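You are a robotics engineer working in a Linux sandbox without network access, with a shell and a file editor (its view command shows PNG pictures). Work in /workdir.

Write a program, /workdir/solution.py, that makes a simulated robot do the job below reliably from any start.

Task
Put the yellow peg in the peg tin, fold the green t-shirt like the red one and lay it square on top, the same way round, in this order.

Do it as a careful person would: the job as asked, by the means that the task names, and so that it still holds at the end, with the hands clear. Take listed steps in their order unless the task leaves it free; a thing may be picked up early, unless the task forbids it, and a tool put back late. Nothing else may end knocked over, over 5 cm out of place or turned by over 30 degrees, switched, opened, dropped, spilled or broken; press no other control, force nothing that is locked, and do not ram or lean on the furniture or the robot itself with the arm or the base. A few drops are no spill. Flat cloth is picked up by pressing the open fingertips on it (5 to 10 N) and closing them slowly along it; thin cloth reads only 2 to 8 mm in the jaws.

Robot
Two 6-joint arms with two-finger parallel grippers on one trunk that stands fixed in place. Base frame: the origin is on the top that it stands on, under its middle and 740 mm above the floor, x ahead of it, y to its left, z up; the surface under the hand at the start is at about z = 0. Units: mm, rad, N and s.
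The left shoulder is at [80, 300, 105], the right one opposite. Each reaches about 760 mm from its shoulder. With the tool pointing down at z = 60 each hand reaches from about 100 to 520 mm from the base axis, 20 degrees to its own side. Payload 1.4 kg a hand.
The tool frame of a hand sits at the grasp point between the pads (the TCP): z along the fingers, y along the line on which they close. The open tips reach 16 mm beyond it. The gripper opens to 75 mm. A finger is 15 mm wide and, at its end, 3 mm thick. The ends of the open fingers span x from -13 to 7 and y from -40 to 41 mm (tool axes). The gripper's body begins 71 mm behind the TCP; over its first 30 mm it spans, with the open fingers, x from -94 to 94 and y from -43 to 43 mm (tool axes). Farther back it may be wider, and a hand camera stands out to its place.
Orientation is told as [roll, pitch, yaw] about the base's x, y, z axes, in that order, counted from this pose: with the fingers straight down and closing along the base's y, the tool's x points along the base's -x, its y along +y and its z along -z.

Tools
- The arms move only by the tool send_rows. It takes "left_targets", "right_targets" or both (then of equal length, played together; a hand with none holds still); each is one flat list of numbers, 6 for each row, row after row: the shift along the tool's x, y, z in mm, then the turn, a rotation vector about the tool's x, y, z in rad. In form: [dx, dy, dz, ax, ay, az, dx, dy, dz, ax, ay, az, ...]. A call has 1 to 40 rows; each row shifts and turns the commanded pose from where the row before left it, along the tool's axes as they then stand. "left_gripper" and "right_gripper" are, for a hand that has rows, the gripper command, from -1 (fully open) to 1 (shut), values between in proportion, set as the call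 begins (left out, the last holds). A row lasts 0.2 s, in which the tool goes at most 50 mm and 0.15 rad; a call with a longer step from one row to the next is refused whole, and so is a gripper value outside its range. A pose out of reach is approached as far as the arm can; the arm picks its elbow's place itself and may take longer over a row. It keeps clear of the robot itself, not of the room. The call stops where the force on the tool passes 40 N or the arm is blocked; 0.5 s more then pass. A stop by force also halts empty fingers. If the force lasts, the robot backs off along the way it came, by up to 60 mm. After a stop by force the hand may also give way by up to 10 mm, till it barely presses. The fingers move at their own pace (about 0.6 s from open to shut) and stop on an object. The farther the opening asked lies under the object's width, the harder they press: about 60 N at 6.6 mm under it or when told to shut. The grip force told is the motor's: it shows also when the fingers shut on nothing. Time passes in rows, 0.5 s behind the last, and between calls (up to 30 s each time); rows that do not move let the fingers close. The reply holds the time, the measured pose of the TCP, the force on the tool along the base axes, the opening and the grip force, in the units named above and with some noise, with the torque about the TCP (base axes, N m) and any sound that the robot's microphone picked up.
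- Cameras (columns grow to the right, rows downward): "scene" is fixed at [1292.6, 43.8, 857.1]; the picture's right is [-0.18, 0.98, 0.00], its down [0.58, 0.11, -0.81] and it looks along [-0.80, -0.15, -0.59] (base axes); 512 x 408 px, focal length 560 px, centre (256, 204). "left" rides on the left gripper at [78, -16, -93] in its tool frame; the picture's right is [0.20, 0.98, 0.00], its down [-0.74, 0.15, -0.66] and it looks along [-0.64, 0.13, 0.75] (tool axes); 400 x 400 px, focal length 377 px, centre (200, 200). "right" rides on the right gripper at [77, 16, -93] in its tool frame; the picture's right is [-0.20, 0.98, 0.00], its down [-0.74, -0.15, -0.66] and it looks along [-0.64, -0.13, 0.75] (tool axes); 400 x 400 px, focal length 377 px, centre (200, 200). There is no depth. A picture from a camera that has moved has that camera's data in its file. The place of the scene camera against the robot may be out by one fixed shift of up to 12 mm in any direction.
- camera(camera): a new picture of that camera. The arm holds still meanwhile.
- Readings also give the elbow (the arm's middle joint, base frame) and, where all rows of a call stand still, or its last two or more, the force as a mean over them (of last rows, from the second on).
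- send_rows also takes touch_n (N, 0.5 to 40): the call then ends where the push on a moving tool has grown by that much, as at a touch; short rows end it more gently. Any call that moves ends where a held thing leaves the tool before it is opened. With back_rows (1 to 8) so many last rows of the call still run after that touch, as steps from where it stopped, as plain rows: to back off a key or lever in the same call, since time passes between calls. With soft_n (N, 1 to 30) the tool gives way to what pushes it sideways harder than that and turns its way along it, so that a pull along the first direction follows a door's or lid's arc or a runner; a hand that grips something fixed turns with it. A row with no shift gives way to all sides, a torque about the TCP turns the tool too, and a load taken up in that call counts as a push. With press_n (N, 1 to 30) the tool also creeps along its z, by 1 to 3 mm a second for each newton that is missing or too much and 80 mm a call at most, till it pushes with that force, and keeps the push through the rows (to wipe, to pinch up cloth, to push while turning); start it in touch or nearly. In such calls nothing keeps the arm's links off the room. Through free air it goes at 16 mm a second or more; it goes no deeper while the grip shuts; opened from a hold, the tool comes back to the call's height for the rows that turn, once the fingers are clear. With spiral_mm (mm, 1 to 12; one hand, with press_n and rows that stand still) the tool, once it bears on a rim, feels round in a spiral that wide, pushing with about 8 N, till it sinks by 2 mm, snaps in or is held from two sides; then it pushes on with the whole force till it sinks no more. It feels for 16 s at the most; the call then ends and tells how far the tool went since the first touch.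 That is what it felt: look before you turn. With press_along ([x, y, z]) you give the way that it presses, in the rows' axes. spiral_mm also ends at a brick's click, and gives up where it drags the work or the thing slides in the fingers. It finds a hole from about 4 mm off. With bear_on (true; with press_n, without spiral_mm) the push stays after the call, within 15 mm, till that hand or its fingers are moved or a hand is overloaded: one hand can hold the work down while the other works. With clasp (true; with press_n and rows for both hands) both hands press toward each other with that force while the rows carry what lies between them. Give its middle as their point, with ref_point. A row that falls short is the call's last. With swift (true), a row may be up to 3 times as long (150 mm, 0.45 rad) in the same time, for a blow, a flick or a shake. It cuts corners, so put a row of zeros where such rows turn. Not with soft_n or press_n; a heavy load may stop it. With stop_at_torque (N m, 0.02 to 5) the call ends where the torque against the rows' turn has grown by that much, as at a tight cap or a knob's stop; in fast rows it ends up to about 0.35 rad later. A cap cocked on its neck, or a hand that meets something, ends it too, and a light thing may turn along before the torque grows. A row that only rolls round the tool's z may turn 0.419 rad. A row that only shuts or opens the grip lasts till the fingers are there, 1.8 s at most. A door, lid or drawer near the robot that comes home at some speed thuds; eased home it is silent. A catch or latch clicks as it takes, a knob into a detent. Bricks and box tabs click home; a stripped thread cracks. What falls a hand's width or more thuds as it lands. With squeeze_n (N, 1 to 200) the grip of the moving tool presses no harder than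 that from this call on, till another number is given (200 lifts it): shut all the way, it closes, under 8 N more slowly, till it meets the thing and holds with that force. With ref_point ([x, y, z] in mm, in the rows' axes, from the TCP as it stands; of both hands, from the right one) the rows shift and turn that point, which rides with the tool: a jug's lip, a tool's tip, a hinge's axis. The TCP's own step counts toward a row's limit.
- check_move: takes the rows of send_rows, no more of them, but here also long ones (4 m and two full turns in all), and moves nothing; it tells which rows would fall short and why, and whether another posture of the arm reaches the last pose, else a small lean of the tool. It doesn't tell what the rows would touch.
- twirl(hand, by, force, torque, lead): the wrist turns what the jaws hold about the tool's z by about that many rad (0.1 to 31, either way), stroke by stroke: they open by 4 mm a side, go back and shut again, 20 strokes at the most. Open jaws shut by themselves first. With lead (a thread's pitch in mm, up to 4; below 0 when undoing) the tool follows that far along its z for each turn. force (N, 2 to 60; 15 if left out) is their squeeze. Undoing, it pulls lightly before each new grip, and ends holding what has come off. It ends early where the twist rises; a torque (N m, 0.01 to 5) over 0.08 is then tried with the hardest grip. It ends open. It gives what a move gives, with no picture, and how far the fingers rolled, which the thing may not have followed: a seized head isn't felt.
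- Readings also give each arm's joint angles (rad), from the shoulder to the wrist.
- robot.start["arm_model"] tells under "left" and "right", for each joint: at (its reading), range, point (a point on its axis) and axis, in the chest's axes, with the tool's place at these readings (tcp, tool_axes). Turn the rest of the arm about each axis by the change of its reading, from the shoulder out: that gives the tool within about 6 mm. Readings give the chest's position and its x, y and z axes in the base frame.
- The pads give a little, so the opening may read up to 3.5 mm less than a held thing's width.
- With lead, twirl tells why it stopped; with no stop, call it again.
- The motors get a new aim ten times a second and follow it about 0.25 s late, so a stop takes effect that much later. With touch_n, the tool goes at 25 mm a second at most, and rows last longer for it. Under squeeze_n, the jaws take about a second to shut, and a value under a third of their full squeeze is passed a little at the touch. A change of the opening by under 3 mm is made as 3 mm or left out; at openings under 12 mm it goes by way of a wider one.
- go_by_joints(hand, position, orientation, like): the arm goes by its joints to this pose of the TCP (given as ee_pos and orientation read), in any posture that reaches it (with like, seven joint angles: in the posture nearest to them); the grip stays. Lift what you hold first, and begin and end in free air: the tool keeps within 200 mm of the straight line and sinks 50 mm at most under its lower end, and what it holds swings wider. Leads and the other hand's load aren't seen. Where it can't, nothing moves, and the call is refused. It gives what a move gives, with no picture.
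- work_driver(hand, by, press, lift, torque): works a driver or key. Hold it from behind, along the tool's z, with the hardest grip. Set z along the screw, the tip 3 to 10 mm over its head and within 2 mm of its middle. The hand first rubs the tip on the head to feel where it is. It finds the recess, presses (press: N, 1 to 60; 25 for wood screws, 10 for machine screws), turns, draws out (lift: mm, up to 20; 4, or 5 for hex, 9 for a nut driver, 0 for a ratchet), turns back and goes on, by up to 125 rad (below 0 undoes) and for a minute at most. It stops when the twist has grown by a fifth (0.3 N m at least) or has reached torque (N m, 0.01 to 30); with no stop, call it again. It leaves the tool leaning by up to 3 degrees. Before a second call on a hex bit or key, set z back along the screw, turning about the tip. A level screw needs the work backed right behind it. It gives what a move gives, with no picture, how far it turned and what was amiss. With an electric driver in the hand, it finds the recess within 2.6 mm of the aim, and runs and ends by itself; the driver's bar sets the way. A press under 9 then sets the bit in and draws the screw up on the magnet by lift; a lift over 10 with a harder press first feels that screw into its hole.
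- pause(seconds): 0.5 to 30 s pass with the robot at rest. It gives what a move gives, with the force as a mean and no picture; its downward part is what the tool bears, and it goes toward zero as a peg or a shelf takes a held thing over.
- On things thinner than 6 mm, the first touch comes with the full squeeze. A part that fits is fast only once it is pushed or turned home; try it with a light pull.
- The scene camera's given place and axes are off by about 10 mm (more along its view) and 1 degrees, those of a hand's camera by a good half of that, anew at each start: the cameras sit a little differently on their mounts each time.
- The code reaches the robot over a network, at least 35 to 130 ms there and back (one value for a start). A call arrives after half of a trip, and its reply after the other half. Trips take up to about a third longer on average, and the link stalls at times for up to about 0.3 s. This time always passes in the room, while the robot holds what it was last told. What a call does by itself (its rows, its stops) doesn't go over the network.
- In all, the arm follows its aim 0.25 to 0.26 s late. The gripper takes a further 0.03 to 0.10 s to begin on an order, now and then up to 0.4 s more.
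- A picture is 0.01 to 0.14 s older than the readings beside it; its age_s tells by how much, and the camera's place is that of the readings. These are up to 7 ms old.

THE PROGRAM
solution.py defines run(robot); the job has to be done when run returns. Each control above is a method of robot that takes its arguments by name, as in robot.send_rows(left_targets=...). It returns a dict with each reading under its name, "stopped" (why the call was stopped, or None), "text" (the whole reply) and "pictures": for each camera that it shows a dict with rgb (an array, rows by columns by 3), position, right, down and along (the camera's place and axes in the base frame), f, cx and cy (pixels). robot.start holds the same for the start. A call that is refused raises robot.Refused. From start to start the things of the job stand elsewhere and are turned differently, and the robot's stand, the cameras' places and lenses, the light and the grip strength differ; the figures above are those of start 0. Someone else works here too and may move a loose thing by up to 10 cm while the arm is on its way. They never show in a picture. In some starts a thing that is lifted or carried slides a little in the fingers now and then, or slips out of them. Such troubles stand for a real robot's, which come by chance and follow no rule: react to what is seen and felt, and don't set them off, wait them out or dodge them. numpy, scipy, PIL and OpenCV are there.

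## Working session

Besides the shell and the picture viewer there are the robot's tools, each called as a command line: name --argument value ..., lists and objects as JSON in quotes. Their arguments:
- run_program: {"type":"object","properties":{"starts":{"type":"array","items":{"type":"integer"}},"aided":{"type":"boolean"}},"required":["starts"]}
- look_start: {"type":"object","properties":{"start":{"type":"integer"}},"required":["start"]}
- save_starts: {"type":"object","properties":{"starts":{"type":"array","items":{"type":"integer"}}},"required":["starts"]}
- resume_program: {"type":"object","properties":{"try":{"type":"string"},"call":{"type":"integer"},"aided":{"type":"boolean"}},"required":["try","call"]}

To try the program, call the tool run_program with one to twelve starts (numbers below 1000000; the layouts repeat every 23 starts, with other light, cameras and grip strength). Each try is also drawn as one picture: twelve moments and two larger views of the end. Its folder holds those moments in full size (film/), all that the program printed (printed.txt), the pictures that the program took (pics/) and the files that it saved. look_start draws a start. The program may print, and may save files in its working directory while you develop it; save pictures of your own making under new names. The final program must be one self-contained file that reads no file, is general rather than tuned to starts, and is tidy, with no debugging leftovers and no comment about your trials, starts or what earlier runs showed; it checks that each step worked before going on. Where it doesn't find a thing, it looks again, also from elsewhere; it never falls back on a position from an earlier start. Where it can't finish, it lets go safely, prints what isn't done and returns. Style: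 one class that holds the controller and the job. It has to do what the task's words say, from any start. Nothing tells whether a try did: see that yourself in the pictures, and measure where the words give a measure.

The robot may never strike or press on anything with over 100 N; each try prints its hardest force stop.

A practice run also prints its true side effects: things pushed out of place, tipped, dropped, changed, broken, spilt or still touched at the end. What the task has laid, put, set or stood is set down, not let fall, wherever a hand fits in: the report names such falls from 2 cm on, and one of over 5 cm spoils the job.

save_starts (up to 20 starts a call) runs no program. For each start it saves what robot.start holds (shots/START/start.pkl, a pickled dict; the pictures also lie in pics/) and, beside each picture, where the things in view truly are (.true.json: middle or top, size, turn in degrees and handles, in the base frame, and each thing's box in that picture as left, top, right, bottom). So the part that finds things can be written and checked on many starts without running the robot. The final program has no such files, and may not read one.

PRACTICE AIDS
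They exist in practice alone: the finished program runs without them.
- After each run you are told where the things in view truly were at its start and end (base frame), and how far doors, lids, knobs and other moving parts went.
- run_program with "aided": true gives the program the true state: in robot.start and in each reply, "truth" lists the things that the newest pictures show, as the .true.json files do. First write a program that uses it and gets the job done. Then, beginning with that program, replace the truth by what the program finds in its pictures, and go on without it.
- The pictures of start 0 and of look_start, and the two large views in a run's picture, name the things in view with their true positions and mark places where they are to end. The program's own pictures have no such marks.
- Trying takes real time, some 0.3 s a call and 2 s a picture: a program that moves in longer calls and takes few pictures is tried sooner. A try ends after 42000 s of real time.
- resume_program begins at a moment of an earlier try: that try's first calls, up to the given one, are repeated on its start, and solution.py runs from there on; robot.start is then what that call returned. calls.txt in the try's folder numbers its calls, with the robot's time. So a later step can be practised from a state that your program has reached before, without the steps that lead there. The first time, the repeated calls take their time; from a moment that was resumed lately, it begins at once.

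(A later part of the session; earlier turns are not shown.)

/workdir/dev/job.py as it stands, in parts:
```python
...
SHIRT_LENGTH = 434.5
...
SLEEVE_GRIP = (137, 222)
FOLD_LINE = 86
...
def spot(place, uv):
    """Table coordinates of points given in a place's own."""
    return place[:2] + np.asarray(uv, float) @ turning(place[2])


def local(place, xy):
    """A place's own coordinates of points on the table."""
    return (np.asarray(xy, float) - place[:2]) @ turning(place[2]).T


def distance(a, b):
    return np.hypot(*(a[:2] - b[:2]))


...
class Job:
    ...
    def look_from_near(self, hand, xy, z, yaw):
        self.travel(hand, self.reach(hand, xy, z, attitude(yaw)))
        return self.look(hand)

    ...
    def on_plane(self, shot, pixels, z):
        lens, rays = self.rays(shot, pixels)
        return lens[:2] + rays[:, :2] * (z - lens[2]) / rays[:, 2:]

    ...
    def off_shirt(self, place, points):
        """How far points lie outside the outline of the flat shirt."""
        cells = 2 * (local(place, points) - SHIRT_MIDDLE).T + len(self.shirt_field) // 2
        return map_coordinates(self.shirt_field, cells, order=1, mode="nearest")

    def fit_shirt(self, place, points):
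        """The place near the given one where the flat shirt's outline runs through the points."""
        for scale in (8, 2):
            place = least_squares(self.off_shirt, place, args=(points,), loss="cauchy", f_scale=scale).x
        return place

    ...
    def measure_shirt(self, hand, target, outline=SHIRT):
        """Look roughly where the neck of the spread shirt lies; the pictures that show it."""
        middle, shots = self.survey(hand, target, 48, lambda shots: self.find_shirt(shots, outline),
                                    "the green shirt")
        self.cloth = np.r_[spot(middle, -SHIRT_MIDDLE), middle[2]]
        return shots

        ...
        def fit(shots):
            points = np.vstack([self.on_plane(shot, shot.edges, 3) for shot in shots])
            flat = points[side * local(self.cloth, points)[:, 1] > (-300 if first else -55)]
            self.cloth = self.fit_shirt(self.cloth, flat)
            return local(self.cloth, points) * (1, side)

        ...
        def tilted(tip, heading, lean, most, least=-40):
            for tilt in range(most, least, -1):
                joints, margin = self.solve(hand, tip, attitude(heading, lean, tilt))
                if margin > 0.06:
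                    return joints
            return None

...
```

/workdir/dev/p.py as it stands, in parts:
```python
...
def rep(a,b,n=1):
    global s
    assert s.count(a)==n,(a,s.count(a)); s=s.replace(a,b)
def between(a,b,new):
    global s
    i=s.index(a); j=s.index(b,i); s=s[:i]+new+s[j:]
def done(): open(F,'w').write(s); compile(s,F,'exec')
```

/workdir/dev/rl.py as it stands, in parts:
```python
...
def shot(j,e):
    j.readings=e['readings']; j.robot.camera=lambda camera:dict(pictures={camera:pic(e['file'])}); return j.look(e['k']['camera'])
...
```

```bash
cd /workdir/dev; cat job.py | sed -n 520,1020p
```

```text
        evidence = np.max([self.evidence([shot], "rim", TIN_RIM) for shot in shots], axis=0)
        place, score = self.match(evidence, rectangle(TIN - 2), headings, rim=14, hollow=True)
        return place, score / 0.68

    def measure_shirt(self, hand, target, outline=SHIRT):
        """Look roughly where the neck of the spread shirt lies; the pictures that show it."""
        middle, shots = self.survey(hand, target, 48, lambda shots: self.find_shirt(shots, outline),
                                    "the green shirt")
        self.cloth = np.r_[spot(middle, -SHIRT_MIDDLE), middle[2]]
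        return shots

    def measure_cloth(self, floor=0):
        """Look where the folded shirt lies now, and how large it is."""
        box, _ = self.survey("left", self.cloth[:2], 40,
                             lambda shots: self.find_folded(shots, floor + 12), "the folded shirt")
        self.cloth, self.size = box[:3], box[3:]

    def measure_pile(self):
        target = (400, 490) if self.pile is None else self.pile[:2]
        self.pile, _ = self.survey("left", target, 25, self.find_pile, "the red shirt")
        self.table_end = max(self.table_end, *spot(self.pile, rectangle(FOLDED))[:, 0])

    # ------------------------------------------------------------ calibration

    def fit_arms(self, shots):
        """Fit the arms' errors and the shirt's place to the outline; the misfit that is left."""
        shots = [shot for shot in shots if len(shot.edges) > 20]
        edges = [shot.edges[::max(1, len(shot.edges) // 150)] for shot in shots]
        spread = np.r_[50, 50, 10, ERROR_SPREAD, ERROR_SPREAD]
        centre = np.r_[self.cloth, np.zeros(2 * len(ERROR_SPREAD))]

        def distances(x):
            self.cloth, *errors = np.split(centre + x * spread, [3, 3 + len(ERROR_SPREAD)])
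            for hand, error in zip(HANDS, errors):
                self.set_error(hand, error)
            return [self.off_shirt(self.cloth, self.on_plane(shot, pixels, 3))
                    for shot, pixels in zip(shots, edges)]

        def misfit(x, scale, weight):
            d = np.concatenate(distances(x))
            return np.r_[weight * np.sign(d) * np.sqrt(np.log1p((d / scale) ** 2)), x]

        x = np.zeros(len(spread))
        for stage in ((20, 0.5), (6, 0.5), (2, 0.25)):
            x = least_squares(misfit, x, args=stage, max_nfev=12).x
        return np.median(abs(np.concatenate(distances(x))))

    def calibrate(self):
        for _ in range(2):
            for hand in HANDS:
                self.park(hand)
            self.measure_shirt("right", (400, 90))
            shots = []
            for hand in reversed(HANDS):
                side = SIDE[hand]
                for roll in (side, -side):
                    shots.append(self.look_from_above(hand, spot(self.cloth, (260, 0)), roll, 48))
                self.fit_arms(shots)
                for grip, yaw in (((200, 130), -90), (SLEEVE_GRIP, 0)):
                    xy = spot(self.cloth, np.multiply(grip, (1, side)))
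                    shots.append(self.look_from_near(hand, xy, 122, self.cloth[2] + side * yaw))
                self.park(hand)
            if self.fit_arms(shots) < 5:
                self.table_end = spot(self.cloth, SHIRT)[:, 0].max()
                return
        raise RuntimeError("the pictures don't agree on the outline of the green shirt")

    # ------------------------------------------------------------ the peg

    def put_peg_in_tin(self):
        hand = "right"
        self.tin = peg = np.array([420, -240, 0])
        carried = False
        for tries_left in range(4, -1, -1):
            before = self.tin
            self.tin, shots = self.survey(hand, self.tin[:2], 25, self.find_tin, "the peg tin")
            peg, _ = self.survey(hand, peg[:2], 25, self.find_peg, "the yellow peg", shots)
            if np.all(abs(local(self.tin, spot(peg, [(-40, 0), (40, 0)]))) < TIN / 2):
                self.park(hand)
                return
            hold = self.pick_peg(peg) if tries_left else None
            if hold is not None:
                grey = self.evidence(shots, "grey", TIN_FLOOR + 8)
                slots = [np.r_[spot(self.tin, (0, v)), self.tin[2]] for v in (-21, 21)]
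                free = max(slots, key=lambda slot: self.sample(grey, slot, (90, 36)).mean())
                self.set_peg_down(free, *hold, confirmed=carried and distance(before, self.tin) < 10)
                carried = True
            self.rise(hand, 110)
        raise RuntimeError("the yellow peg is not in the tin")

    def pick_peg(self, peg):
        """Take the peg by its middle; the hand's yaw, lean and height at the grip, or None."""
        hand = "right"
        for z, back in ((105, 45), (45, 15)):
            yaw = self.facing(hand, peg[:2], peg[2])
            shot = self.look_from_near(hand, spot(np.r_[peg[:2], yaw], (-back, 0)), z, yaw)
            seen, score = self.find_peg([shot])
            if score < 0.65 or distance(seen, peg) > 25:
                return None
            peg = seen if z > 100 else peg
        tool = self.true_pose(hand, self.reach(hand, peg[:2], 4, attitude(yaw)))[1]
        z = 3 + 8 * abs(tool[2, 1])
        self.move({hand: [self.reach(hand, peg[:2], h, tool) for h in (40, 26, 26)]}, 42, step=15)
        xy = 2 * peg[:2] - self.tip(hand)[:2]
        if not self.move({hand: [self.reach(hand, xy, z, tool)] * 2}, step=8):
            return None
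        self.move({hand: [self.arms[hand].aim] * 6}, 0, squeeze_n=30)
        if not 9 < self.gap(hand) < 23:
            self.move({hand: [self.arms[hand].aim] * 2}, 42, squeeze_n=200)
            return None
        along = self.true_pose(hand, self.joints(hand))[1][:2, 2] @ turning(yaw)[0]
        return yaw, np.degrees(np.arcsin(along)), self.tip(hand)[2]

    def set_peg_down(self, slot, yaw, lean, height, confirmed):
        """Carry the peg low and level to its place in the tin and let go on the floor of it.

        If the tin isn't there on arrival, the peg is put back, unless a second survey has
        confirmed where the tin stands.
        """
        hand = "right"
        high, here = height + TIN_RIM + 11, np.r_[self.tip(hand)[:2], yaw]

        def pose(place, z):
            return self.reach(hand, place[:2], z, attitude(place[2], lean))

        slot = np.r_[slot[:2], self.facing(hand, slot[:2], slot[2])]
        before = np.r_[spot(slot, (-25, 0)), slot[2]]
        way = [pose(place, high) for place in np.linspace(here, before, 6)]
        self.rise(hand, high)
        if self.gap(hand) > 9 and self.move({hand: way}, step=30):
            seen, score = self.find_tin([self.look(hand)], self.tin[2] + np.arange(-15, 16, 3))
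            there = score > 0.35 and distance(seen, self.tin) < 22
            if there or confirmed:
                slot[:2] += there * (seen - self.tin)[:2] / 2
                self.move({hand: [pose(slot, high)] * 2}, step=15)
                slot[:2] += slot[:2] - self.tip(hand)[:2]
                self.move({hand: [pose(slot, height + TIN_FLOOR - 2)] * 2}, step=10)
            elif self.move({hand: way[::-1]}, step=30):
                self.move({hand: [pose(here, height - 2)] * 2}, step=10)
        self.move({hand: [self.arms[hand].aim] * 3}, 28, squeeze_n=200)

    # ------------------------------------------------------------ the shirt

    def pinch(self, hands, pose, opening, depth):
        """Press open fingertips on the cloth and close them along it; where each hand touched it.

        `pose` gives a hand's joint angles for a height.
        """
        def paths(*heights):
            return {hand: [pose(hand, depth + height) for height in heights] for hand in hands}

        pressed = self.move(paths(26, 17, 10, 4, 0), opening, step=13)
        touched = {hand: self.tip(hand)[:2] for hand in hands}
        if pressed:
            self.move(paths(-0.2, -0.4, -0.6, -0.8), 0)
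        return touched

    def holds(self, hand, layers=1):
        return LAYER * (layers - 0.3) < self.gap(hand) < 17

    def locate_sleeve(self, hand, first):
        """Fit the shirt's place to its unfolded part; how far out its other side lies."""
        side = SIDE[hand]
        outline = SHIRT.copy()
        if not first:
            outline[:, 1] = side * np.maximum(side * outline[:, 1], -FOLD_LINE)

        def fit(shots):
            points = np.vstack([self.on_plane(shot, shot.edges, 3) for shot in shots])
            flat = points[side * local(self.cloth, points)[:, 1] > (-300 if first else -55)]
            self.cloth = self.fit_shirt(self.cloth, flat)
            return local(self.cloth, points) * (1, side)

        for _ in range(3):
            shots = self.measure_shirt(hand, spot(self.cloth, (240, 0)), outline)
            fit(shots)
            grip = spot(self.cloth, np.multiply(SLEEVE_GRIP, (1, side)))
            near = self.look_from_near(hand, grip, 122, self.cloth[2])
            misfit = abs(self.off_shirt(self.cloth, self.on_plane(near, near.edges, 3)))
            if len(misfit) > 20 and np.median(misfit) < 10:
                u, v = fit(shots + [near]).T
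                far_side = v[(u > 60) & (u < 410) & (v < -55)]
                return -np.median(far_side) if len(far_side) else FOLD_LINE
        raise RuntimeError(f"the {hand} sleeve is not where it should be")

    def room_at_cuff(self, hand):
        """How far the finger that reaches round a cuff would stay from the tin."""
        finger = spot(self.cloth, np.add(SLEEVE_GRIP, (0, 20)) * (1, SIDE[hand]))
        return np.hypot(*np.maximum(abs(local(self.tin, finger)) - TIN / 2, 0))

    def fold_side(self, hand, first):
        """Carry a sleeve over the shirt's back, so that the whole side folds in behind it."""
        side = SIDE[hand]

        def pose(u, v, z):
            return self.reach(hand, spot(self.cloth, (u, side * v)), z, attitude(self.cloth[2]))

        for attempt in range(4):
            spare = FOLD_LINE - self.locate_sleeve(hand, first)
            if not first and abs(spare) > 30:
                raise RuntimeError("the first side of the green shirt hasn't stayed folded")
            line = FOLD_LINE + (0 if first else np.clip(spare, -8, 8))
            grip = np.subtract(SLEEVE_GRIP, (0, 4 * attempt + np.clip(22 - self.room_at_cuff(hand), 0, 9)))
            self.travel(hand, pose(*grip, 50), 40)
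            touched = self.pinch([hand], lambda _, z: pose(*grip, z), 40, -8 - 2.5 * attempt)
            if self.holds(hand):
                u, v = local(self.cloth, touched[hand]) * (1, side)
                end_u, end_v = u - 17, 2 * line - v + 44
                way = [(u, v, 14)] + arch((u, v, 14), (end_u, end_v, 16), 58, 6)
                if self.move({hand: [pose(*point) for point in way]}, step=140, turn=0.42, swift=True):
                    break
            self.let_go(hand)
        else:
            raise RuntimeError(f"the fingers keep no hold of the {hand} sleeve")
        away = ((3, 17), (9, 17), (25, 18), (45, 22), (60, 35), (65, 70))
        self.move({hand: [pose(end_u, end_v - on, z) for on, z in away]}, 18)
        self.rise(hand, 110)
        self.park(hand)

    def fold_sides(self):
        """Begin on the right, or on the left to draw the right cuff away from the tin."""
        first, second = HANDS if self.room_at_cuff("right") < 14 else reversed(HANDS)
        self.fold_side(first, True)
        self.fold_side(second, False)
        self.cloth = np.r_[spot(self.cloth, SHIRT_MIDDLE), self.cloth[2]]
        self.size = np.array([SHIRT_LENGTH, 2 * FOLD_LINE])
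        self.measure_cloth()
        if np.any(abs(self.size - (SHIRT_LENGTH, 2 * FOLD_LINE)) > 35):
            raise RuntimeError("the sides of the green shirt haven't stayed folded")

    def slide(self, route, grip, yaw, depth):
        """Press the open left fingertips on the cloth and lead it through the places of a route."""
        hand, start = "left", self.cloth

        def pose(place, z):
            return self.reach(hand, spot(place, grip), z, attitude(yaw + place[2] - start[2]))

        self.travel(hand, pose(start, 75))
        self.move({hand: [pose(start, depth + 32), pose(start, depth)]}, step=15)
        places = [place for a, b in zip([start] + route, route) for place in np.linspace(a, b, 7)[1:]]
        if self.move({hand: [pose(place, depth) for place in places]}, step=25):
            lag = np.r_[spot(route[-1], grip) - self.tip(hand)[:2], 0]
            self.move({hand: [pose(route[-1] + lag, depth)] * 2}, step=15)
        self.rise(hand, 80)
        self.cloth = route[-1]
        self.measure_cloth()

    def tin_edge(self):
        """How far the tin reaches to the left."""
        return spot(self.tin, rectangle(TIN))[:, 1].max()

    def centre_strip(self):
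        """Slide the shirt, its sides folded in, to where both hands reach both of its ends."""
        for _ in range(4):
            lowest = max(25, self.tin_edge() + 115)
            goal = np.array([155 + SHIRT_LENGTH / 2, np.clip(self.cloth[1], lowest, max(lowest, 55)), 0])
            if np.all(abs(goal - self.cloth) < (10, 15, 5)):
                return
            way = local(self.cloth, goal[:2])
            grip = way / max(abs(way) / (120, 40))
            yaw = self.facing("left", spot(self.cloth, grip), bearing(goal - self.cloth))
            self.slide([goal], grip, yaw, -6)
        raise RuntimeError("the green shirt can't be slid into the reach of both hands")

    def locate_neck(self, hand, neck):
        """The neck's place as the hand sees it from beside its shoulder, or None if it isn't there."""
        side = SIDE[hand]
        shot = self.look_from_near(hand, spot(neck, (30, side * 130)), 122, neck[2] - side * 100)
        points = self.on_plane(shot, shot.edges, 3)
        u, v = local(neck, points).T
        points = points[(u < 30) & (abs(v) < FOLD_LINE - 14)]
        if len(points) < 50:
            return None
        place = self.fit_shirt(neck, points)
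        return place if np.all(abs(place - neck) < (25, 25, 12)) else None

    def locate_hem(self, neck):
        """How much farther from the neck's place the hem lies now than on the flat shirt."""
        shifts = []
        for hand in HANDS:
            shot = self.look(hand)
            u, v = (local(neck, self.on_plane(shot, shot.edges, 5)) - (SHIRT_LENGTH, 0)).T
            found = u[(abs(u) < 40) & (abs(v) < FOLD_LINE - 10)]
            if len(found) > 20:
                shifts.append(np.median(found))
        return np.mean(shifts) if shifts else 0

    def at_shoulder(self, hand, neck, u, v, z, tilt=0):
        """Joint angles for a hand that leans in from its side of the shirt; v counts toward it."""
        side = SIDE[hand]
        tool = attitude(neck[2] - side * np.interp(u, (0, 200), (100, 90)), 28, -side * tilt)
        return self.reach(hand, spot(neck, (u, side * v)), z, tool, 0)

    def pinch_shoulders(self, neck):
        """Take a shoulder in each hand; the (u, v) of each grip, or None.

        A hand that closes on nothing has pushed the cloth's edge back, and has moved toward the
        finger that bore the load. It tries again there, tilted onto its other finger.
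        """
        grips, tilts, empty = {}, dict.fromkeys(HANDS, 4.5), HANDS
        for hand in HANDS:
            seen = self.locate_neck(hand, neck)
            if seen is None:
                return None
            u, v = local(neck, spot(seen, (12, SIDE[hand] * 70))) * (1, SIDE[hand])
            grips[hand] = np.array([u, (v + 70) / 2])
            self.travel(hand, self.at_shoulder(hand, neck, 60, 150, 90), 46)

        def pose(hand, z):
            return self.at_shoulder(hand, neck, *grips[hand], z, tilts[hand])

        for _ in range(3):
            self.move({hand: [pose(hand, 50)] for hand in empty}, 46)
            touched = self.pinch(empty, pose, 46, -2.5)
            empty = [hand for hand in empty if not self.holds(hand)]
            if not empty:
                return grips
            for hand in empty:
                if self.gap(hand) < 17:
                    drift = local(neck, self.tip(hand)[:2]) - local(neck, touched[hand])
                    tilts[hand] += 3 if drift[0] > 0 else -4
                    grips[hand][0] -= 7
                self.let_go(hand, 50)
        return None

    def fold_across(self):
        """Carry both shoulders over to the hem, which turns the collar and the print up."""
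        def together(ways, gap=None):
            return self.move({hand: [self.at_shoulder(hand, neck, *point) for point in way]
                              for hand, way in ways.items()}, gap)

        for _ in range(3):
            self.centre_strip()
            neck = np.r_[spot(self.cloth, (self.size[0] / 2 - SHIRT_LENGTH, 0)), self.cloth[2]]
            grips = self.pinch_shoulders(neck)
            if grips:
                ways = {hand: np.array([(u, v, 16)] + arch((u, v, 14), (SHIRT_LENGTH - 57, v + 3, 22), 90, 15))
                        for hand, (u, v) in grips.items()}
                if together({hand: way[:-4] for hand, way in ways.items()}):
                    break
            for hand in HANDS:
                self.let_go(hand)
            self.park("right")
            self.measure_cloth()
        else:
            raise RuntimeError("the shoulders can't be carried to the hem")
        shift = self.locate_hem(neck)
        ways = {hand: way[-4:] + (shift, 0, 0) for hand, way in ways.items()}
        together(ways)
        away = np.array([(3, 0, 0), (9, 0, 0), (25, 0, 1), (40, 0, 11), (45, 0, 48), (0, 90, 68)])
        together({hand: way[-1] + away for hand, way in ways.items()}, 20)
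        self.park("right")
        self.cloth = np.r_[spot(neck, (SHIRT_LENGTH + shift - FOLDED[0] / 2 + 10, 0)), neck[2] + 180]
        self.size = FOLDED
        self.check_packet()

    def check_packet(self):
        self.measure_cloth()
        if np.any(abs(self.size - FOLDED) > 40):
            raise RuntimeError("the green shirt doesn't lie folded to the size of the red one")

    def turn_packet(self):
        """Slide the packet to a free part of the table and turn it to the pile's heading."""
        self.measure_pile()
        pile_edge = spot(self.pile, rectangle(FOLDED))[:, 1].min()
        free = np.array([400, min(max(150, self.tin_edge() + 170), pile_edge - 165)])
        turn = 1.08 * wrap(self.pile[2] - self.cloth[2])
        yaw = bearing((free + self.cloth[:2]) / 2 - self.arms["left"].base) - turn / 2
        self.slide([np.r_[free, self.cloth[2] + share * turn] for share in (0.1, 1)], (0, 0), yaw, -2)

    def bring_beside_pile(self):
        """Slide the packet to the pile's right: in line with it, as far as the table's end allows."""
        for _ in range(4):
            self.measure_pile()
            across = np.r_[self.pile[:2], wrap(self.pile[2], 180)]
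            overhang = spot(across, rectangle(FOLDED) + BESIDE)[:, 0].max() - self.table_end
            beside = BESIDE - (max(0, overhang - 30) / turning(across[2])[0, 0], 0)
            turn = wrap(self.pile[2] - self.cloth[2])
            if np.all(abs(local(across, self.cloth[:2]) - beside) < 14) and abs(turn) < 3.5:
                return
            goal = np.r_[spot(across, beside), self.cloth[2] + 1.08 * turn]
            yaw = bearing(goal[:2] - self.arms["left"].base) - turn
            if abs(wrap(yaw - bearing(self.cloth[:2] - self.arms["left"].base))) > 100:
                yaw = self.facing("left", self.cloth[:2], yaw)
            self.slide([goal], (0, 0), yaw, -2)
        raise RuntimeError("the folded shirt can't be lined up with the pile")

    def draw_onto_pile(self, attempt):
        """Pinch the packet's edge next to the pile, lift it over the pile and lay it down.

        It is brought down a little short and drawn flat for the rest, which spreads its corners.
        """
        hand, opening = "left", 56
        across = np.r_[self.pile[:2], wrap(self.pile[2], 180)]
        packet = np.r_[spot(self.cloth, (-15, 0)), wrap(self.cloth[2], 180)]
        grip = spot(packet, (0, self.size[1] / 2 - 12))
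        grip_u, grip_v = local(across, grip)
        end = self.size[1] / 2 - 25
        middle = local(across, spot(self.pile, (-11, 0)))[0]
        way = [(grip_u, grip_v + 10, 35)] + [(middle, v, z) for v, z in (
            (-115, 130), (-60, 148), (-15, 162), (end - 58, 137), (end - 44, 100), (end - 32, 74),
            (end - 16, 62), (end, 58))]
        away = [(middle, end + on, 58 + up) for on, up in ((3, 0), (10, 0), (25, 2), (35, 14), (35, 54))]

        def tilted(tip, heading, lean, most, least=-40):
            for tilt in range(most, least, -1):
                joints, margin = self.solve(hand, tip, attitude(heading, lean, tilt))
                if margin > 0.06:
                    return joints
            return None

        def over_pile(u, v, z, lean, least=-40):
            return tilted(np.r_[spot(across, (u, v)), z], across[2], lean, 15 if v < -100 else 10, least)

        def at_grip(_, z):
            return tilted(np.r_[grip, z + 7], packet[2], lean, 15 + 2 * attempt)

        lean = next((lean for least in (-5, -15, -25, -35) for lean in range(0, 35, 2)
                     if all(over_pile(*point, lean, least) is not None for point in way + away)), None)
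        if lean is None or at_grip(hand, 75) is None:
            raise RuntimeError("the pile is out of reach")
        self.travel(hand, at_grip(hand, 75), opening)
        self.pinch([hand], at_grip, opening, -10 - 3 * attempt)
        if not (self.holds(hand, layers=3)
                and self.move({hand: [over_pile(*point, lean) for point in way]}, step=33)):
            self.let_go(hand)
            return False
        self.move({hand: [over_pile(*point, lean) for point in away]}, 30)
        self.rise(hand, 140)
        return True

    def lay_on_pile(self):
        for attempt in range(3):
            if self.draw_onto_pile(attempt):
                self.cloth = self.pile
                return
            self.check_packet()
            self.bring_beside_pile()
        raise RuntimeError("the fingers keep no hold of the folded shirt")

    def check_pile(self):
        self.measure_cloth(PILE_TOP)
        corners = local(self.pile, spot(self.cloth, rectangle(self.size)))
        off = abs(np.array([corners.max(axis=0), -corners.min(axis=0)]) - FOLDED / 2).max()
        skew = abs(wrap(self.cloth[2] - self.pile[2]))
        if off > 25 or skew > 8:
            raise RuntimeError(f"the green shirt lies {off:.0f} mm and {skew:.0f} degrees off the red one")

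    # ------------------------------------------------------------ the job

    def steps(self):
        return [
            ("looking over the table", self.calibrate),
            ("putting the peg in the tin", self.put_peg_in_tin),
            ("folding the sides in", self.fold_sides),
            ("folding the shirt across", self.fold_across),
            ("turning the shirt", self.turn_packet),
            ("lining the shirt up with the pile", self.bring_beside_pile),
            ("laying the shirt on the pile", self.lay_on_pile),
            ("checking the pile", self.check_pile),
        ]

    def withdraw(self):
        """Let go of what is still held and lift the hands clear."""
        for hand in HANDS:
            busy = self.tip(hand)[2] < 120 or self.gap(hand) < 17
            for action in [self.let_go] * int(busy) + [self.park]:
                try:
                    action(hand)
                except (RuntimeError, self.robot.Refused) as trouble:
                    print(f"Trouble while withdrawing: {trouble}.")

    def run(self):
        steps = self.steps()
        try:
            while steps:
                steps[0][1]()
                steps.pop(0)
        except (RuntimeError, self.robot.Refused) as trouble:
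            print(f"Stopped: {trouble}. Not done: {', '.join(name for name, _ in steps)}.")
        else:
            print("The peg is in the tin and the green shirt lies folded on the red one.")
        self.withdraw()


def run(robot):
    Job(robot).run()
```

```bash
cd /workdir/dev; diff job_029.py job.py; cat p.py; cat mk.sh; cat tail.py
```

```text
398c398,399
<         `find` gives a place and a score, which is 1 or more where it is sure.
---
>         `find` gives a place and a score, which is 1 or more where it is sure. A little less will
>         do once further views have brought nothing better.
407c408
<             if score >= 1:
---
>             if score >= min(1, 1.06 - 0.03 * len(shots)):
650c651
<             there = score > 0.35 and distance(seen, self.tin) < 15
---
>             there = score > 0.35 and distance(seen, self.tin) < 22
855c856
<                 ways = {hand: np.array([(u, v, 16)] + arch((u, v, 14), (SHIRT_LENGTH - 66, v + 3, 22), 90, 15))
---
>                 ways = {hand: np.array([(u, v, 16)] + arch((u, v, 14), (SHIRT_LENGTH - 57, v + 3, 22), 90, 15))
907c908,911
<         """Pinch the packet's edge next to the pile, lift it over the pile and lay it down."""
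---
>         """Pinch the packet's edge next to the pile, lift it over the pile and lay it down.
> 
>         It is brought down a little short and drawn flat for the rest, which spreads its corners.
>         """
910c914
<         packet = np.r_[spot(self.cloth, (-5, 0)), wrap(self.cloth[2], 180)]
---
>         packet = np.r_[spot(self.cloth, (-15, 0)), wrap(self.cloth[2], 180)]
913,916c917,922
<         end = self.size[1] / 2 - 36
<         way = [(grip_u, grip_v + 10, 35), (0, -115, 130), (0, -60, 148), (0, -15, 170), (0, 10, 165),
<                (0, 35, 140), (0, end - 5, 100), (0, end, 58)]
<         away = [(0, end + on, 58 + up) for on, up in ((3, 0), (10, 0), (25, 2), (35, 14), (35, 54))]
---
>         end = self.size[1] / 2 - 25
>         middle = local(across, spot(self.pile, (-11, 0)))[0]
>         way = [(grip_u, grip_v + 10, 35)] + [(middle, v, z) for v, z in (
>             (-115, 130), (-60, 148), (-15, 162), (end - 58, 137), (end - 44, 100), (end - 32, 74),
>             (end - 16, 62), (end, 58))]
>         away = [(middle, end + on, 58 + up) for on, up in ((3, 0), (10, 0), (25, 2), (35, 14), (35, 54))]
F='/workdir/dev/job.py'
s=open(F).read()
def rep(a,b,n=1):
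    global s
    assert s.count(a)==n,(a,s.count(a)); s=s.replace(a,b)
def between(a,b,new):
    global s
    i=s.index(a); j=s.index(b,i); s=s[:i]+new+s[j:]
def done(): open(F,'w').write(s); compile(s,F,'exec')
#!/bin/bash
cd /workdir; cat dev/job.py dev/tail.py $1 > solution.py; python3 -c "compile(open('solution.py').read(),'s','exec')"


# ---- practice only
import os, sys, time, pickle, re, copy
class Dev(Job):
    def __init__(s, robot):
        sys.stdout = open('out.txt', 'w', buffering=1); s.t0 = time.time(); s.n = 0; s.log = []; s.stage = ''; s.truth = {}; s.pics = 0
        s.start = int(re.search(r'start(\d+)', os.getcwd()).group(1))
        class Proxy:
            start = robot.start; Refused = robot.Refused
            def __getattr__(p, name):
                def call(**k):
                    r = getattr(robot, name)(**k); s.n += 1
                    for t in r.get('truth') or []: s.truth[t['name']] = t
                    e = dict(n=s.n, stage=s.stage, name=name, k={a: b for a, b in k.items() if 'targets' not in a}, r={a: b for a, b in r.items() if a != 'pictures'})
                    if name == 'camera': s.pics += 1; e['pic'] = s.pics
                    s.log.append(e); return r
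                return call
        if RESUME:
            s.shirt_field = Job(type('R', (), {'start': pickle.load(open('/workdir/shots/3/start.pkl', 'rb'))})).shirt_field
            s.__dict__.update(pickle.load(open(RESUME, 'rb'))); s.robot = Proxy(); s.t0 = time.time(); s.log = []; s.pics = 0; s.readings = {**s.readings, **robot.start}; s.skip = s.stage
        else: s.skip = None; super().__init__(Proxy())
    def say(s, *a): print(f"#{s.n} t={s.readings['time']} w={time.time()-s.t0:.0f}", *a)
    def move(s, paths, gap=None, **k):
        ok = super().move(paths, gap, **k); who = sys._getframe(1).f_code.co_name
        if who != 'travel' or not ok:
            for h in paths:
                s.say(who, h, s.tip(h).round(), 'err', (s.tip(h) - s.tip(h, paths[h][-1])).round(), 'F', np.round(s.readings[h + '_contact_force']), 'gap', s.gap(h))
        if not ok: s.say('!!', s.readings['stopped'], [l for l in s.readings['text'].split('\n') if 'reach' in l])
        snd = [l for l in s.readings['text'].split('\n') if 'sound' in l or 'heard' in l]
        if snd: s.say('!!', snd)
        if who in SCENE and s.stage[:3] in 'fol,lay' and paths and min(s.tip(h)[2] for h in paths) < 75: s.robot.camera(camera='scene'); s.tell()
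        return ok
    def look(s, hand):
        shot = super().look(hand); p, R = s.camera_pose(shot); s.log[-1].update(p=p, R=R, f=shot.focal, cloth=copy.copy(s.cloth), size=copy.copy(s.size), pile=s.pile); return shot
    def survey(s, hand, target, slant, find, name, shots=()):
        def f(shots):
            r = find(shots); s.say('find', name, 'pic', s.pics, np.round(r[0], 1), round(r[1], 2)); return r
        r = super().survey(hand, target, slant, f, name, shots); t = s.truth.get({'the peg tin': 'peg tin', 'the yellow peg': 'yellow peg', 'the red shirt': 'folded red t-shirt'}.get(name, 'green t-shirt'), {})
        t and print('      truth', {k: v for k, v in t.items() if k in ('centre', 'yaw', 'tilt', 'neck', 'top_z', 'own_corners', 'foot_top_z')}); return r
    def fit_arms(s, shots):
        r = super().fit_arms(shots); s.say('calib', round(r, 1), s.cloth.round(1)); return r
    def locate_sleeve(s, hand, first):
        r = super().locate_sleeve(hand, first); s.say('sleeve', s.cloth.round(1), 'other', round(r, 1)); return r
    def locate_neck(s, hand, neck):
        r = super().locate_neck(hand, neck); s.say('neck', hand, neck.round(1), None if r is None else (r - neck).round(1)); return r
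    def locate_hem(s, neck):
        r = super().locate_hem(neck); s.say('hem', round(r, 1)); return r
    def tell(s):
        if 'truth' not in s.robot.start: return
        t = s.truth.get('green t-shirt')
        if t: s.say('TRUTH', t['neck'], t['own_corners'], t['centre'], t['top_z'])
    def measure_cloth(s, *a):
        super().measure_cloth(*a); s.tell()
    def find_tin(s, shots, *a):
        r = super().find_tin(shots, *a)
        if s.gap('right') < 30 and len(shots) == 1: s.say('held tin', r[0], round(r[1], 2))
        return r
    def check_pile(s):
        try: super().check_pile()
        finally:
            pickle.dump(dict(cloth=s.cloth, size=s.size, pile=s.pile), open('end.pkl', 'wb')); s.stage = 'side'
            try:
                a = np.r_[s.pile[:2], wrap(s.pile[2], 180)]; s.travel('left', s.reach('left', spot(a, (0, -120)), 135, attitude(a[2] + 90, 20))); s.look('left')
            except RuntimeError: pass
    def steps(s):
        def wrapped(n, f):
            def g():
                if s.skip and s.skip != n: return
                s.skip = None; s.stage = n; s.say('=====', n)
                pickle.dump({k: v for k, v in s.__dict__.items() if k not in ('robot', 'log', 'shirt_field', 'readings')}|{'readings': {k: v for k, v in s.readings.items() if k != 'pictures'}}, open(f'state_{s.n}.pkl', 'wb'))
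                try: f()
                finally: pickle.dump(s.log, open('log.pkl', 'wb'))
            return n, g
        return [wrapped(*x) for x in super().steps()]
RESUME = None
SCENE = ()
def run(robot): Dev(robot).run()
```

```bash
cd /workdir/dev; diff job_027.py job_029.py; ls ../runs | tail -30
```

```text
53a54,55
> LAYER = 1.4
> PILE_TOP = 42
336c338
<     def let_go(self, hand):
---
>     def let_go(self, hand, height=130):
339c341
<         if 1.2 < self.gap(hand) < 17 and tip[2] > 25:
---
>         if self.holds(hand) and tip[2] > 25:
342c344
<         self.rise(hand, 130)
---
>         self.rise(hand, height)
528c530
<     def measure_cloth(self, z=12):
---
>     def measure_cloth(self, floor=0):
530,531c532,533
<         box, _ = self.survey("left", self.cloth[:2], 40, lambda shots: self.find_folded(shots, z),
<                              "the folded shirt")
---
>         box, _ = self.survey("left", self.cloth[:2], 40,
>                              lambda shots: self.find_folded(shots, floor + 12), "the folded shirt")
661c663
<         """Press open fingertips on the cloth and close them along it.
---
>         """Press open fingertips on the cloth and close them along it; where each hand touched it.
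663,664c665
<         `pose` gives a hand's joint angles for a height. Returns where each hand touched the
<         cloth, or None unless they all hold it.
---
>         `pose` gives a hand's joint angles for a height.
669,670c670
<         if not self.move(paths(24, 0), opening, step=13):
<             return None
---
>         pressed = self.move(paths(26, 17, 10, 4, 0), opening, step=13)
672,673c672,677
<         self.move(paths(-0.2, -0.4, -0.6, -0.8), 0)
<         return touched if all(1.2 < self.gap(hand) < 17 for hand in hands) else None
---
>         if pressed:
>             self.move(paths(-0.2, -0.4, -0.6, -0.8), 0)
>         return touched
> 
>     def holds(self, hand, layers=1):
>         return LAYER * (layers - 0.3) < self.gap(hand) < 17
720c724
<             if touched:
---
>             if self.holds(hand):
746c750
<         """Press the open left fingertips on the cloth and lead it over the table through places."""
---
>         """Press the open left fingertips on the cloth and lead it through the places of a route."""
801a806,843
>     def at_shoulder(self, hand, neck, u, v, z, tilt=0):
>         """Joint angles for a hand that leans in from its side of the shirt; v counts toward it."""
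>         side = SIDE[hand]
>         tool = attitude(neck[2] - side * np.interp(u, (0, 200), (100, 90)), 28, -side * tilt)
>         return self.reach(hand, spot(neck, (u, side * v)), z, tool, 0)
> 
>     def pinch_shoulders(self, neck):
>         """Take a shoulder in each hand; the (u, v) of each grip, or None.
> 
>         A hand that closes on nothing has pushed the cloth's edge back, and has moved toward the
>         finger that bore the load. It tries again there, tilted onto its other finger.
>         """
>         grips, tilts, empty = {}, dict.fromkeys(HANDS, 4.5), HANDS
>         for hand in HANDS:
>             seen = self.locate_neck(hand, neck)
>             if seen is None:
>                 return None
>             u, v = local(neck, spot(seen, (12, SIDE[hand] * 70))) * (1, SIDE[hand])
>             grips[hand] = np.array([u, (v + 70) / 2])
>             self.travel(hand, self.at_shoulder(hand, neck, 60, 150, 90), 46)
> 
>         def pose(hand, z):
>             return self.at_shoulder(hand, neck, *grips[hand], z, tilts[hand])
> 
>         for _ in range(3):
>             self.move({hand: [pose(hand, 50)] for hand in empty}, 46)
>             touched = self.pinch(empty, pose, 46, -2.5)
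>             empty = [hand for hand in empty if not self.holds(hand)]
>             if not empty:
>                 return grips
>             for hand in empty:
>                 if self.gap(hand) < 17:
>                     drift = local(neck, self.tip(hand)[:2]) - local(neck, touched[hand])
>                     tilts[hand] += 3 if drift[0] > 0 else -4
>                     grips[hand][0] -= 7
>                 self.let_go(hand, 50)
>         return None
> 
804,816d845
<         def pose(hand, u, v, z):
<             side = SIDE[hand]
<             tool = attitude(neck[2] - side * np.interp(u, (0, 200), (100, 90)), 28,
<                             -side * np.interp(u, (50, 200), (5, 0)))
<             return self.reach(hand, spot(neck, (u, side * v)), z, tool, 0)
< 
<         def own(hand, xy):
<             return local(neck, xy) * (1, SIDE[hand])
< 
<         def at_grip(hand, z):
<             grip = spot(seen[hand], (12 + 4 * attempt, SIDE[hand] * 72))
<             return pose(hand, *own(hand, grip), z)
< 
818c847,848
<             return self.move({hand: [pose(hand, *point) for point in ways[hand]] for hand in HANDS}, gap)
---
>             return self.move({hand: [self.at_shoulder(hand, neck, *point) for point in way]
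>                               for hand, way in ways.items()}, gap)
820c850
<         for attempt in range(4):
---
>         for _ in range(3):
823,839c853,857
<             seen, touched = {}, None
<             for hand in HANDS:
<                 seen[hand] = self.locate_neck(hand, neck)
<                 self.travel(hand, pose(hand, 60, 150, 90), 46)
<             if all(place is not None for place in seen.values()):
<                 self.move({hand: [at_grip(hand, 50)] for hand in HANDS})
<                 touched = self.pinch(HANDS, at_grip, 46, -3 - 2.5 * attempt)
<             if touched:
<                 ways = {}
<                 for hand in HANDS:
<                     u, v = own(hand, touched[hand])
<                     end = (SHIRT_LENGTH - 38 - local(seen[hand], touched[hand])[0], v + 3, 22)
<                     ways[hand] = np.array([(u, v, 16)] + arch((u, v, 14), end, 90, 15))
<                 if together({hand: way[:-3] for hand, way in ways.items()}):
<                     shift = self.locate_hem(neck)
<                     ways = {hand: way[-3:] + (shift, 0, 0) for hand, way in ways.items()}
<                     together(ways)
---
>             grips = self.pinch_shoulders(neck)
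>             if grips:
>                 ways = {hand: np.array([(u, v, 16)] + arch((u, v, 14), (SHIRT_LENGTH - 66, v + 3, 22), 90, 15))
>                         for hand, (u, v) in grips.items()}
>                 if together({hand: way[:-4] for hand, way in ways.items()}):
846a865,867
>         shift = self.locate_hem(neck)
>         ways = {hand: way[-4:] + (shift, 0, 0) for hand, way in ways.items()}
>         together(ways)
848c869
<         together({hand: ways[hand][-1] + away for hand in HANDS}, 20)
---
>         together({hand: way[-1] + away for hand, way in ways.items()}, 20)
850c871
<         self.cloth = np.r_[spot(neck, (SHIRT_LENGTH - FOLDED[0] / 2 + 5, 0)), neck[2] + 180]
---
>         self.cloth = np.r_[spot(neck, (SHIRT_LENGTH + shift - FOLDED[0] / 2 + 10, 0)), neck[2] + 180]
885c906
<     def draw_onto_pile(self, depth):
---
>     def draw_onto_pile(self, attempt):
908c929
<             return tilted(np.r_[grip, z + 7], packet[2], lean, 15)
---
>             return tilted(np.r_[grip, z + 7], packet[2], lean, 15 + 2 * attempt)
915c936,937
<         if not (self.pinch([hand], at_grip, opening, depth)
---
>         self.pinch([hand], at_grip, opening, -10 - 3 * attempt)
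>         if not (self.holds(hand, layers=3)
925c947
<             if self.draw_onto_pile(-10 - 3 * attempt):
---
>             if self.draw_onto_pile(attempt):
933,936c955,960
<         self.measure_cloth(z=55)
<         off = np.abs(local(self.pile, spot(self.cloth, rectangle(self.size))) - rectangle(FOLDED)).max()
<         if off > 25:
<             raise RuntimeError(f"the green shirt lies {off:.0f} mm off the red one")
---
>         self.measure_cloth(PILE_TOP)
>         corners = local(self.pile, spot(self.cloth, rectangle(self.size)))
>         off = abs(np.array([corners.max(axis=0), -corners.min(axis=0)]) - FOLDED / 2).max()
>         skew = abs(wrap(self.cloth[2] - self.pile[2]))
>         if off > 25 or skew > 8:
>             raise RuntimeError(f"the green shirt lies {off:.0f} mm and {skew:.0f} degrees off the red one")
029_start513
029_start515
029_start516
029_start518
029_start521
029_start523
029_start528
030_start512
031_start512
032_start512
033_start512
034_start512
035_start512
036_start512
037_start512
038_start512
039_start512
040_start512
041_start529
041_start530
041_start534
041_start537
041_start540
041_start542
041_start543
041_start545
041_start547
041_start548
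041_start549
041_start550
```

```bash
cd /workdir/dev; cat > /tmp/e.py <<'EOF'
exec(open('/workdir/dev/p.py').read())
between('''        """Pinch the packet's edge next to the pile, lift it over the pile and lay it down.

''', '''        hand, opening = "left", 56''', '''        """Pinch the packet's edge next to the pile, lift it over the pile and lay it down."""
''')
rep("spot(self.cloth, (-15, 0))", "spot(self.cloth, (-7, 0))")
between("        end = self.size[1] / 2 - 25\n", "\n        def tilted(", '''        end = self.size[1] / 2 - 36
        middle = local(across, spot(self.pile, (-2, 0)))[0]
        way = [(grip_u, grip_v + 10, 35)] + [(middle, v, z) for v, z in (
            (-115, 130), (-60, 148), (-15, 170), (10, 165), (35, 140), (end - 5, 100), (end, 58))]
        away = [(middle, end + on, 58 + up) for on, up in ((3, 0), (10, 0), (25, 2), (35, 14), (35, 54))]
''')
rep("(SHIRT_LENGTH - 57, v + 3, 22)", "(SHIRT_LENGTH - 51, v + 3, 22)")
between("        def fit(shots):\n            points = np.vstack([self.on_plane(shot, shot.edges, 3) for shot in shots])\n", "    def room_at_cuff", '''        def fit(shots):
            points = np.vstack([self.on_plane(shot, shot.edges, 3) for shot in shots])
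            flat = points[side * local(self.cloth, points)[:, 1] > (-300 if first else -55)]
            if len(flat) < 50:
                return self.cloth, points, np.inf
            place = self.fit_shirt(self.cloth, flat)
            return place, points, np.median(abs(self.off_shirt(place, flat)))

        def cuff(place):
            return spot(place, np.multiply(SLEEVE_GRIP, (1, side)))

        for _ in range(3):
            self.cloth, points, _ = fit(self.measure_shirt(hand, spot(self.cloth, (240, 0)), outline))
            u, v = (local(self.cloth, points) * (1, side)).T
            far_side = v[(u > 60) & (u < 410) & (v < -55)]
            place, _, misfit = fit([self.look_from_near(hand, cuff(self.cloth), 122, self.cloth[2])])
            if misfit < 4 and distance(cuff(place), cuff(self.cloth)) < 30:
                self.cloth = place
                return -np.median(far_side) if len(far_side) else FOLD_LINE
        raise RuntimeError(f"the {hand} sleeve is not where it should be")

''')
done()
EOF
python3 /tmp/e.py; cat slv.py; cat dry.py
```

```text
from rl import *
for d in sys.argv[1:]:
    L=log(d); j=job(d); E=[e for e in L if 'p' in e and e['stage']=='folding the sides in']; out=[]; k=0; g=LAY[int(d[-3:])%23]['green t-shirt']; T=np.r_[g['neck'][:2],J.bearing(np.array(g['own_corners'])[:2,:2].mean(0)-g['neck'][:2])]
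    near=[i for i,e in enumerate(E) if e['p'][2]<280]
    for k,i in enumerate(near[:2]):
        e=E[i]; h=e['k']['camera']; side=J.SIDE[h]; c=e['cloth']; s=shot(j,e); P=j.on_plane(s,s.edges,3); first=h==E[near[0]]['k']['camera']
        P=P[side*J.local(c,P)[:,1]>(-300 if first else -55)]; n=j.fit_shirt(c,P); G=np.multiply(J.SLEEVE_GRIP,(1,side))
        out.append(f"{h[0]} n{len(P)} m0 {np.median(abs(j.off_shirt(c,P))):.1f} m1 {np.median(abs(j.off_shirt(n,P))):.1f} d{(J.local(c,J.spot(n,G))-G).round()} a{n[2]-c[2]:.1f}"+(f" T{(J.local(T,J.spot(n,G))-G).round()} a{n[2]-T[2]:.1f}" if first else ''))
    print(d[-3:],' | '.join(out))
"""dry run of job.py: kinematics, self-collision model and a flat-colour renderer"""
import sys,pickle,time,numpy as np,cv2
sys.path.insert(0,'/workdir/dev')
import job as J, coll
from fake import Fake
from kin import Rot
LAY=pickle.load(open('/workdir/dev/layouts.pkl','rb'))
class Dry(J.Job):
    def __init__(s,robot,n):
        super().__init__(robot); L=LAY[n%23]; g=L['green t-shirt']; c=np.array(g['own_corners'])[:2,:2].mean(0); o=np.array(g['neck'][:2])
        P=lambda k,d=0:np.r_[L[k]['centre'][:2],L[k]['yaw']+d]
        s.w=dict(shirt=np.r_[o,J.bearing(c-o)],out=J.SHIRT.copy(),peg=P('yellow peg'),tin=P('peg tin',-90),pile=P('folded red t-shirt',-90),z=3); robot.camera=s.render; s.stage=''; s.looks=0; s.low={}
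    def render(s,camera):
        a=s.arms[camera]; p,R=s.forward(a,s.joints(camera)); c=p+R@a.lens; A=R@a.lens_axes; im=np.zeros((400,400,3),'u1'); im[:]=(170,130,100); w=s.w; s.looks+=1
        def draw(poly,z,col):
            Q=np.vstack([np.linspace(a,b,20) for a,b in zip(poly,np.roll(poly,-1,0))]); Q=(np.c_[Q,np.full(len(Q),z)]-c)@A; Q=Q[Q[:,2]>20]
            if len(Q)>2: cv2.fillPoly(im,[((Q[:,:2]/Q[:,2:]*377+199.5)*16).astype('i4')],col,shift=4)
        draw(J.spot(w['pile'],J.rectangle(np.array([222,178]))),32,(160,70,70)); draw(J.spot(w['pile'],J.rectangle(np.array([70,90]))+[60,0]),32,(220,215,200))
        if s.size is not None and s.size[0]>300: o=J.SHIRT-J.SHIRT_MIDDLE; o[:,1]=np.clip(o[:,1],-89,89); draw(J.spot(s.cloth,o),3,(60,110,70))
        elif s.size is not None: draw(J.spot(s.cloth,J.rectangle(s.size)),55 if s.stage[:2]=='ch' else 12,(60,110,70))
        else: draw(J.spot(w['shirt'],w['out']),3,(60,110,70))
        draw(J.spot(w['tin'],J.rectangle(J.TIN)),35,(120,120,120)); draw(J.spot(w['tin'],J.rectangle(np.array([90,34]))+[0,-28]),18,(170,130,100)); draw(J.spot(w['peg'],J.rectangle(J.PEG)),10,(200,170,40))
        return dict(pictures={camera:dict(rgb=im,position=c,right=A[:,0],down=A[:,1],along=A[:,2],f=377.,cx=200,cy=200)})
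    def gap(s,h): g=super().gap(h); return 15 if g<5 and 'peg' in s.stage else g
    def set_peg_down(s,slot,*a,**k): super().set_peg_down(slot,*a,**k); s.w['peg']=slot
    def fold_side(s,h,first):
        super().fold_side(h,first); sg=J.SIDE[h]; o=s.w['out']; o[:,1]=sg*np.minimum(sg*o[:,1],89); s.w['shirt'][1]+=20*sg
    def survey(s,h,t,sl,find,name,shots=()):
        def f(x):
            r=find(x); print("     ",name,np.round(r[0]),round(r[1],2)) if V else 0; return r
        return super().survey(h,t,sl,f,name,shots)
    def move(s,paths,*a,**k):
        n=len(s.robot.trace); r=super().move(paths,*a,**k)
        return r
    def steps(s):
        def wrap(n,f):
            def g():
                s.stage=n; t=time.time(); s.robot.tag=n; f(); print(f'  {n}: t={s.readings["time"]} cpu={time.time()-t:.1f} looks={s.looks}') if V else 0
            return n,g
        return [wrap(*x) for x in super().steps()]
import fake
V='-v' in sys.argv
for a in sys.argv[1:]:
    if a=='-v': continue
    n=int(a); r=Fake(n); r.tag=''; seen={}
    def pr(*x,r=r,seen=seen):
        k=(r.tag,x[0]); v=min(x[-1]) if 'near' in x[0] else -x[3]
        if k not in seen or v<seen[k][0]: seen[k]=(v,x[1:],r.r['left_ee_pos'],r.r['right_ee_pos'])
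    fake.print=pr; print('==',n); j=Dry(r,n); j.run(); print('  time',r.r['time'],'looks',j.looks)
    for k,v in seen.items(): print('  ',k,v[1],np.round(v[2]),np.round(v[3]))
```

```bash
cd /workdir/dev; ./mk.sh; (python3 dry.py 0 1 2 3 4 5 6 7 8 9 10 11 > /tmp/d1.txt 2>&1 &) ; python3 dry.py 12 13 14 15 16 17 18 19 20 21 22 > /tmp/d2.txt 2>&1; sleep 20; cat /tmp/d1.txt /tmp/d2.txt | cut -c1-200
```

```text
== 0
The peg is in the tin and the green shirt lies folded on the red one.
  time 276.0 looks 34
== 1
The peg is in the tin and the green shirt lies folded on the red one.
  time 264.2 looks 35
== 2
The peg is in the tin and the green shirt lies folded on the red one.
  time 288.4 looks 37
== 3
The peg is in the tin and the green shirt lies folded on the red one.
  time 288.2 looks 36
== 4
The peg is in the tin and the green shirt lies folded on the red one.
  time 283.4 looks 35
== 5
The peg is in the tin and the green shirt lies folded on the red one.
  time 287.8 looks 35
== 6
The peg is in the tin and the green shirt lies folded on the red one.
  time 271.2 looks 34
== 7
The peg is in the tin and the green shirt lies folded on the red one.
  time 288.0 looks 35
== 8
The peg is in the tin and the green shirt lies folded on the red one.
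  time 303.2 looks 37
== 9
The peg is in the tin and the green shirt lies folded on the red one.
  time 282.4 looks 35
== 10
The peg is in the tin and the green shirt lies folded on the red one.
  time 280.6 looks 34
== 11
The peg is in the tin and the green shirt lies folded on the red one.
  time 291.0 looks 37
== 12
The peg is in the tin and the green shirt lies folded on the red one.
  time 278.0 looks 35
== 13
The peg is in the tin and the green shirt lies folded on the red one.
  time 292.4 looks 37
== 14
The peg is in the tin and the green shirt lies folded on the red one.
  time 292.4 looks 37
== 15
The peg is in the tin and the green shirt lies folded on the red one.
  time 283.4 looks 35
== 16
The peg is in the tin and the green shirt lies folded on the red one.
  time 280.6 looks 34
== 17
The peg is in the tin and the green shirt lies folded on the red one.
  time 295.0 looks 36
== 18
The peg is in the tin and the green shirt lies folded on the red one.
  time 261.2 looks 32
== 19
The peg is in the tin and the green shirt lies folded on the red one.
  time 288.8 looks 36
== 20
The peg is in the tin and the green shirt lies folded on the red one.
  time 316.8 looks 40
== 21
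The peg is in the tin and the green shirt lies folded on the red one.
  time 285.0 looks 36
== 22
The peg is in the tin and the green shirt lies folded on the red one.
  time 289.0 looks 35
```

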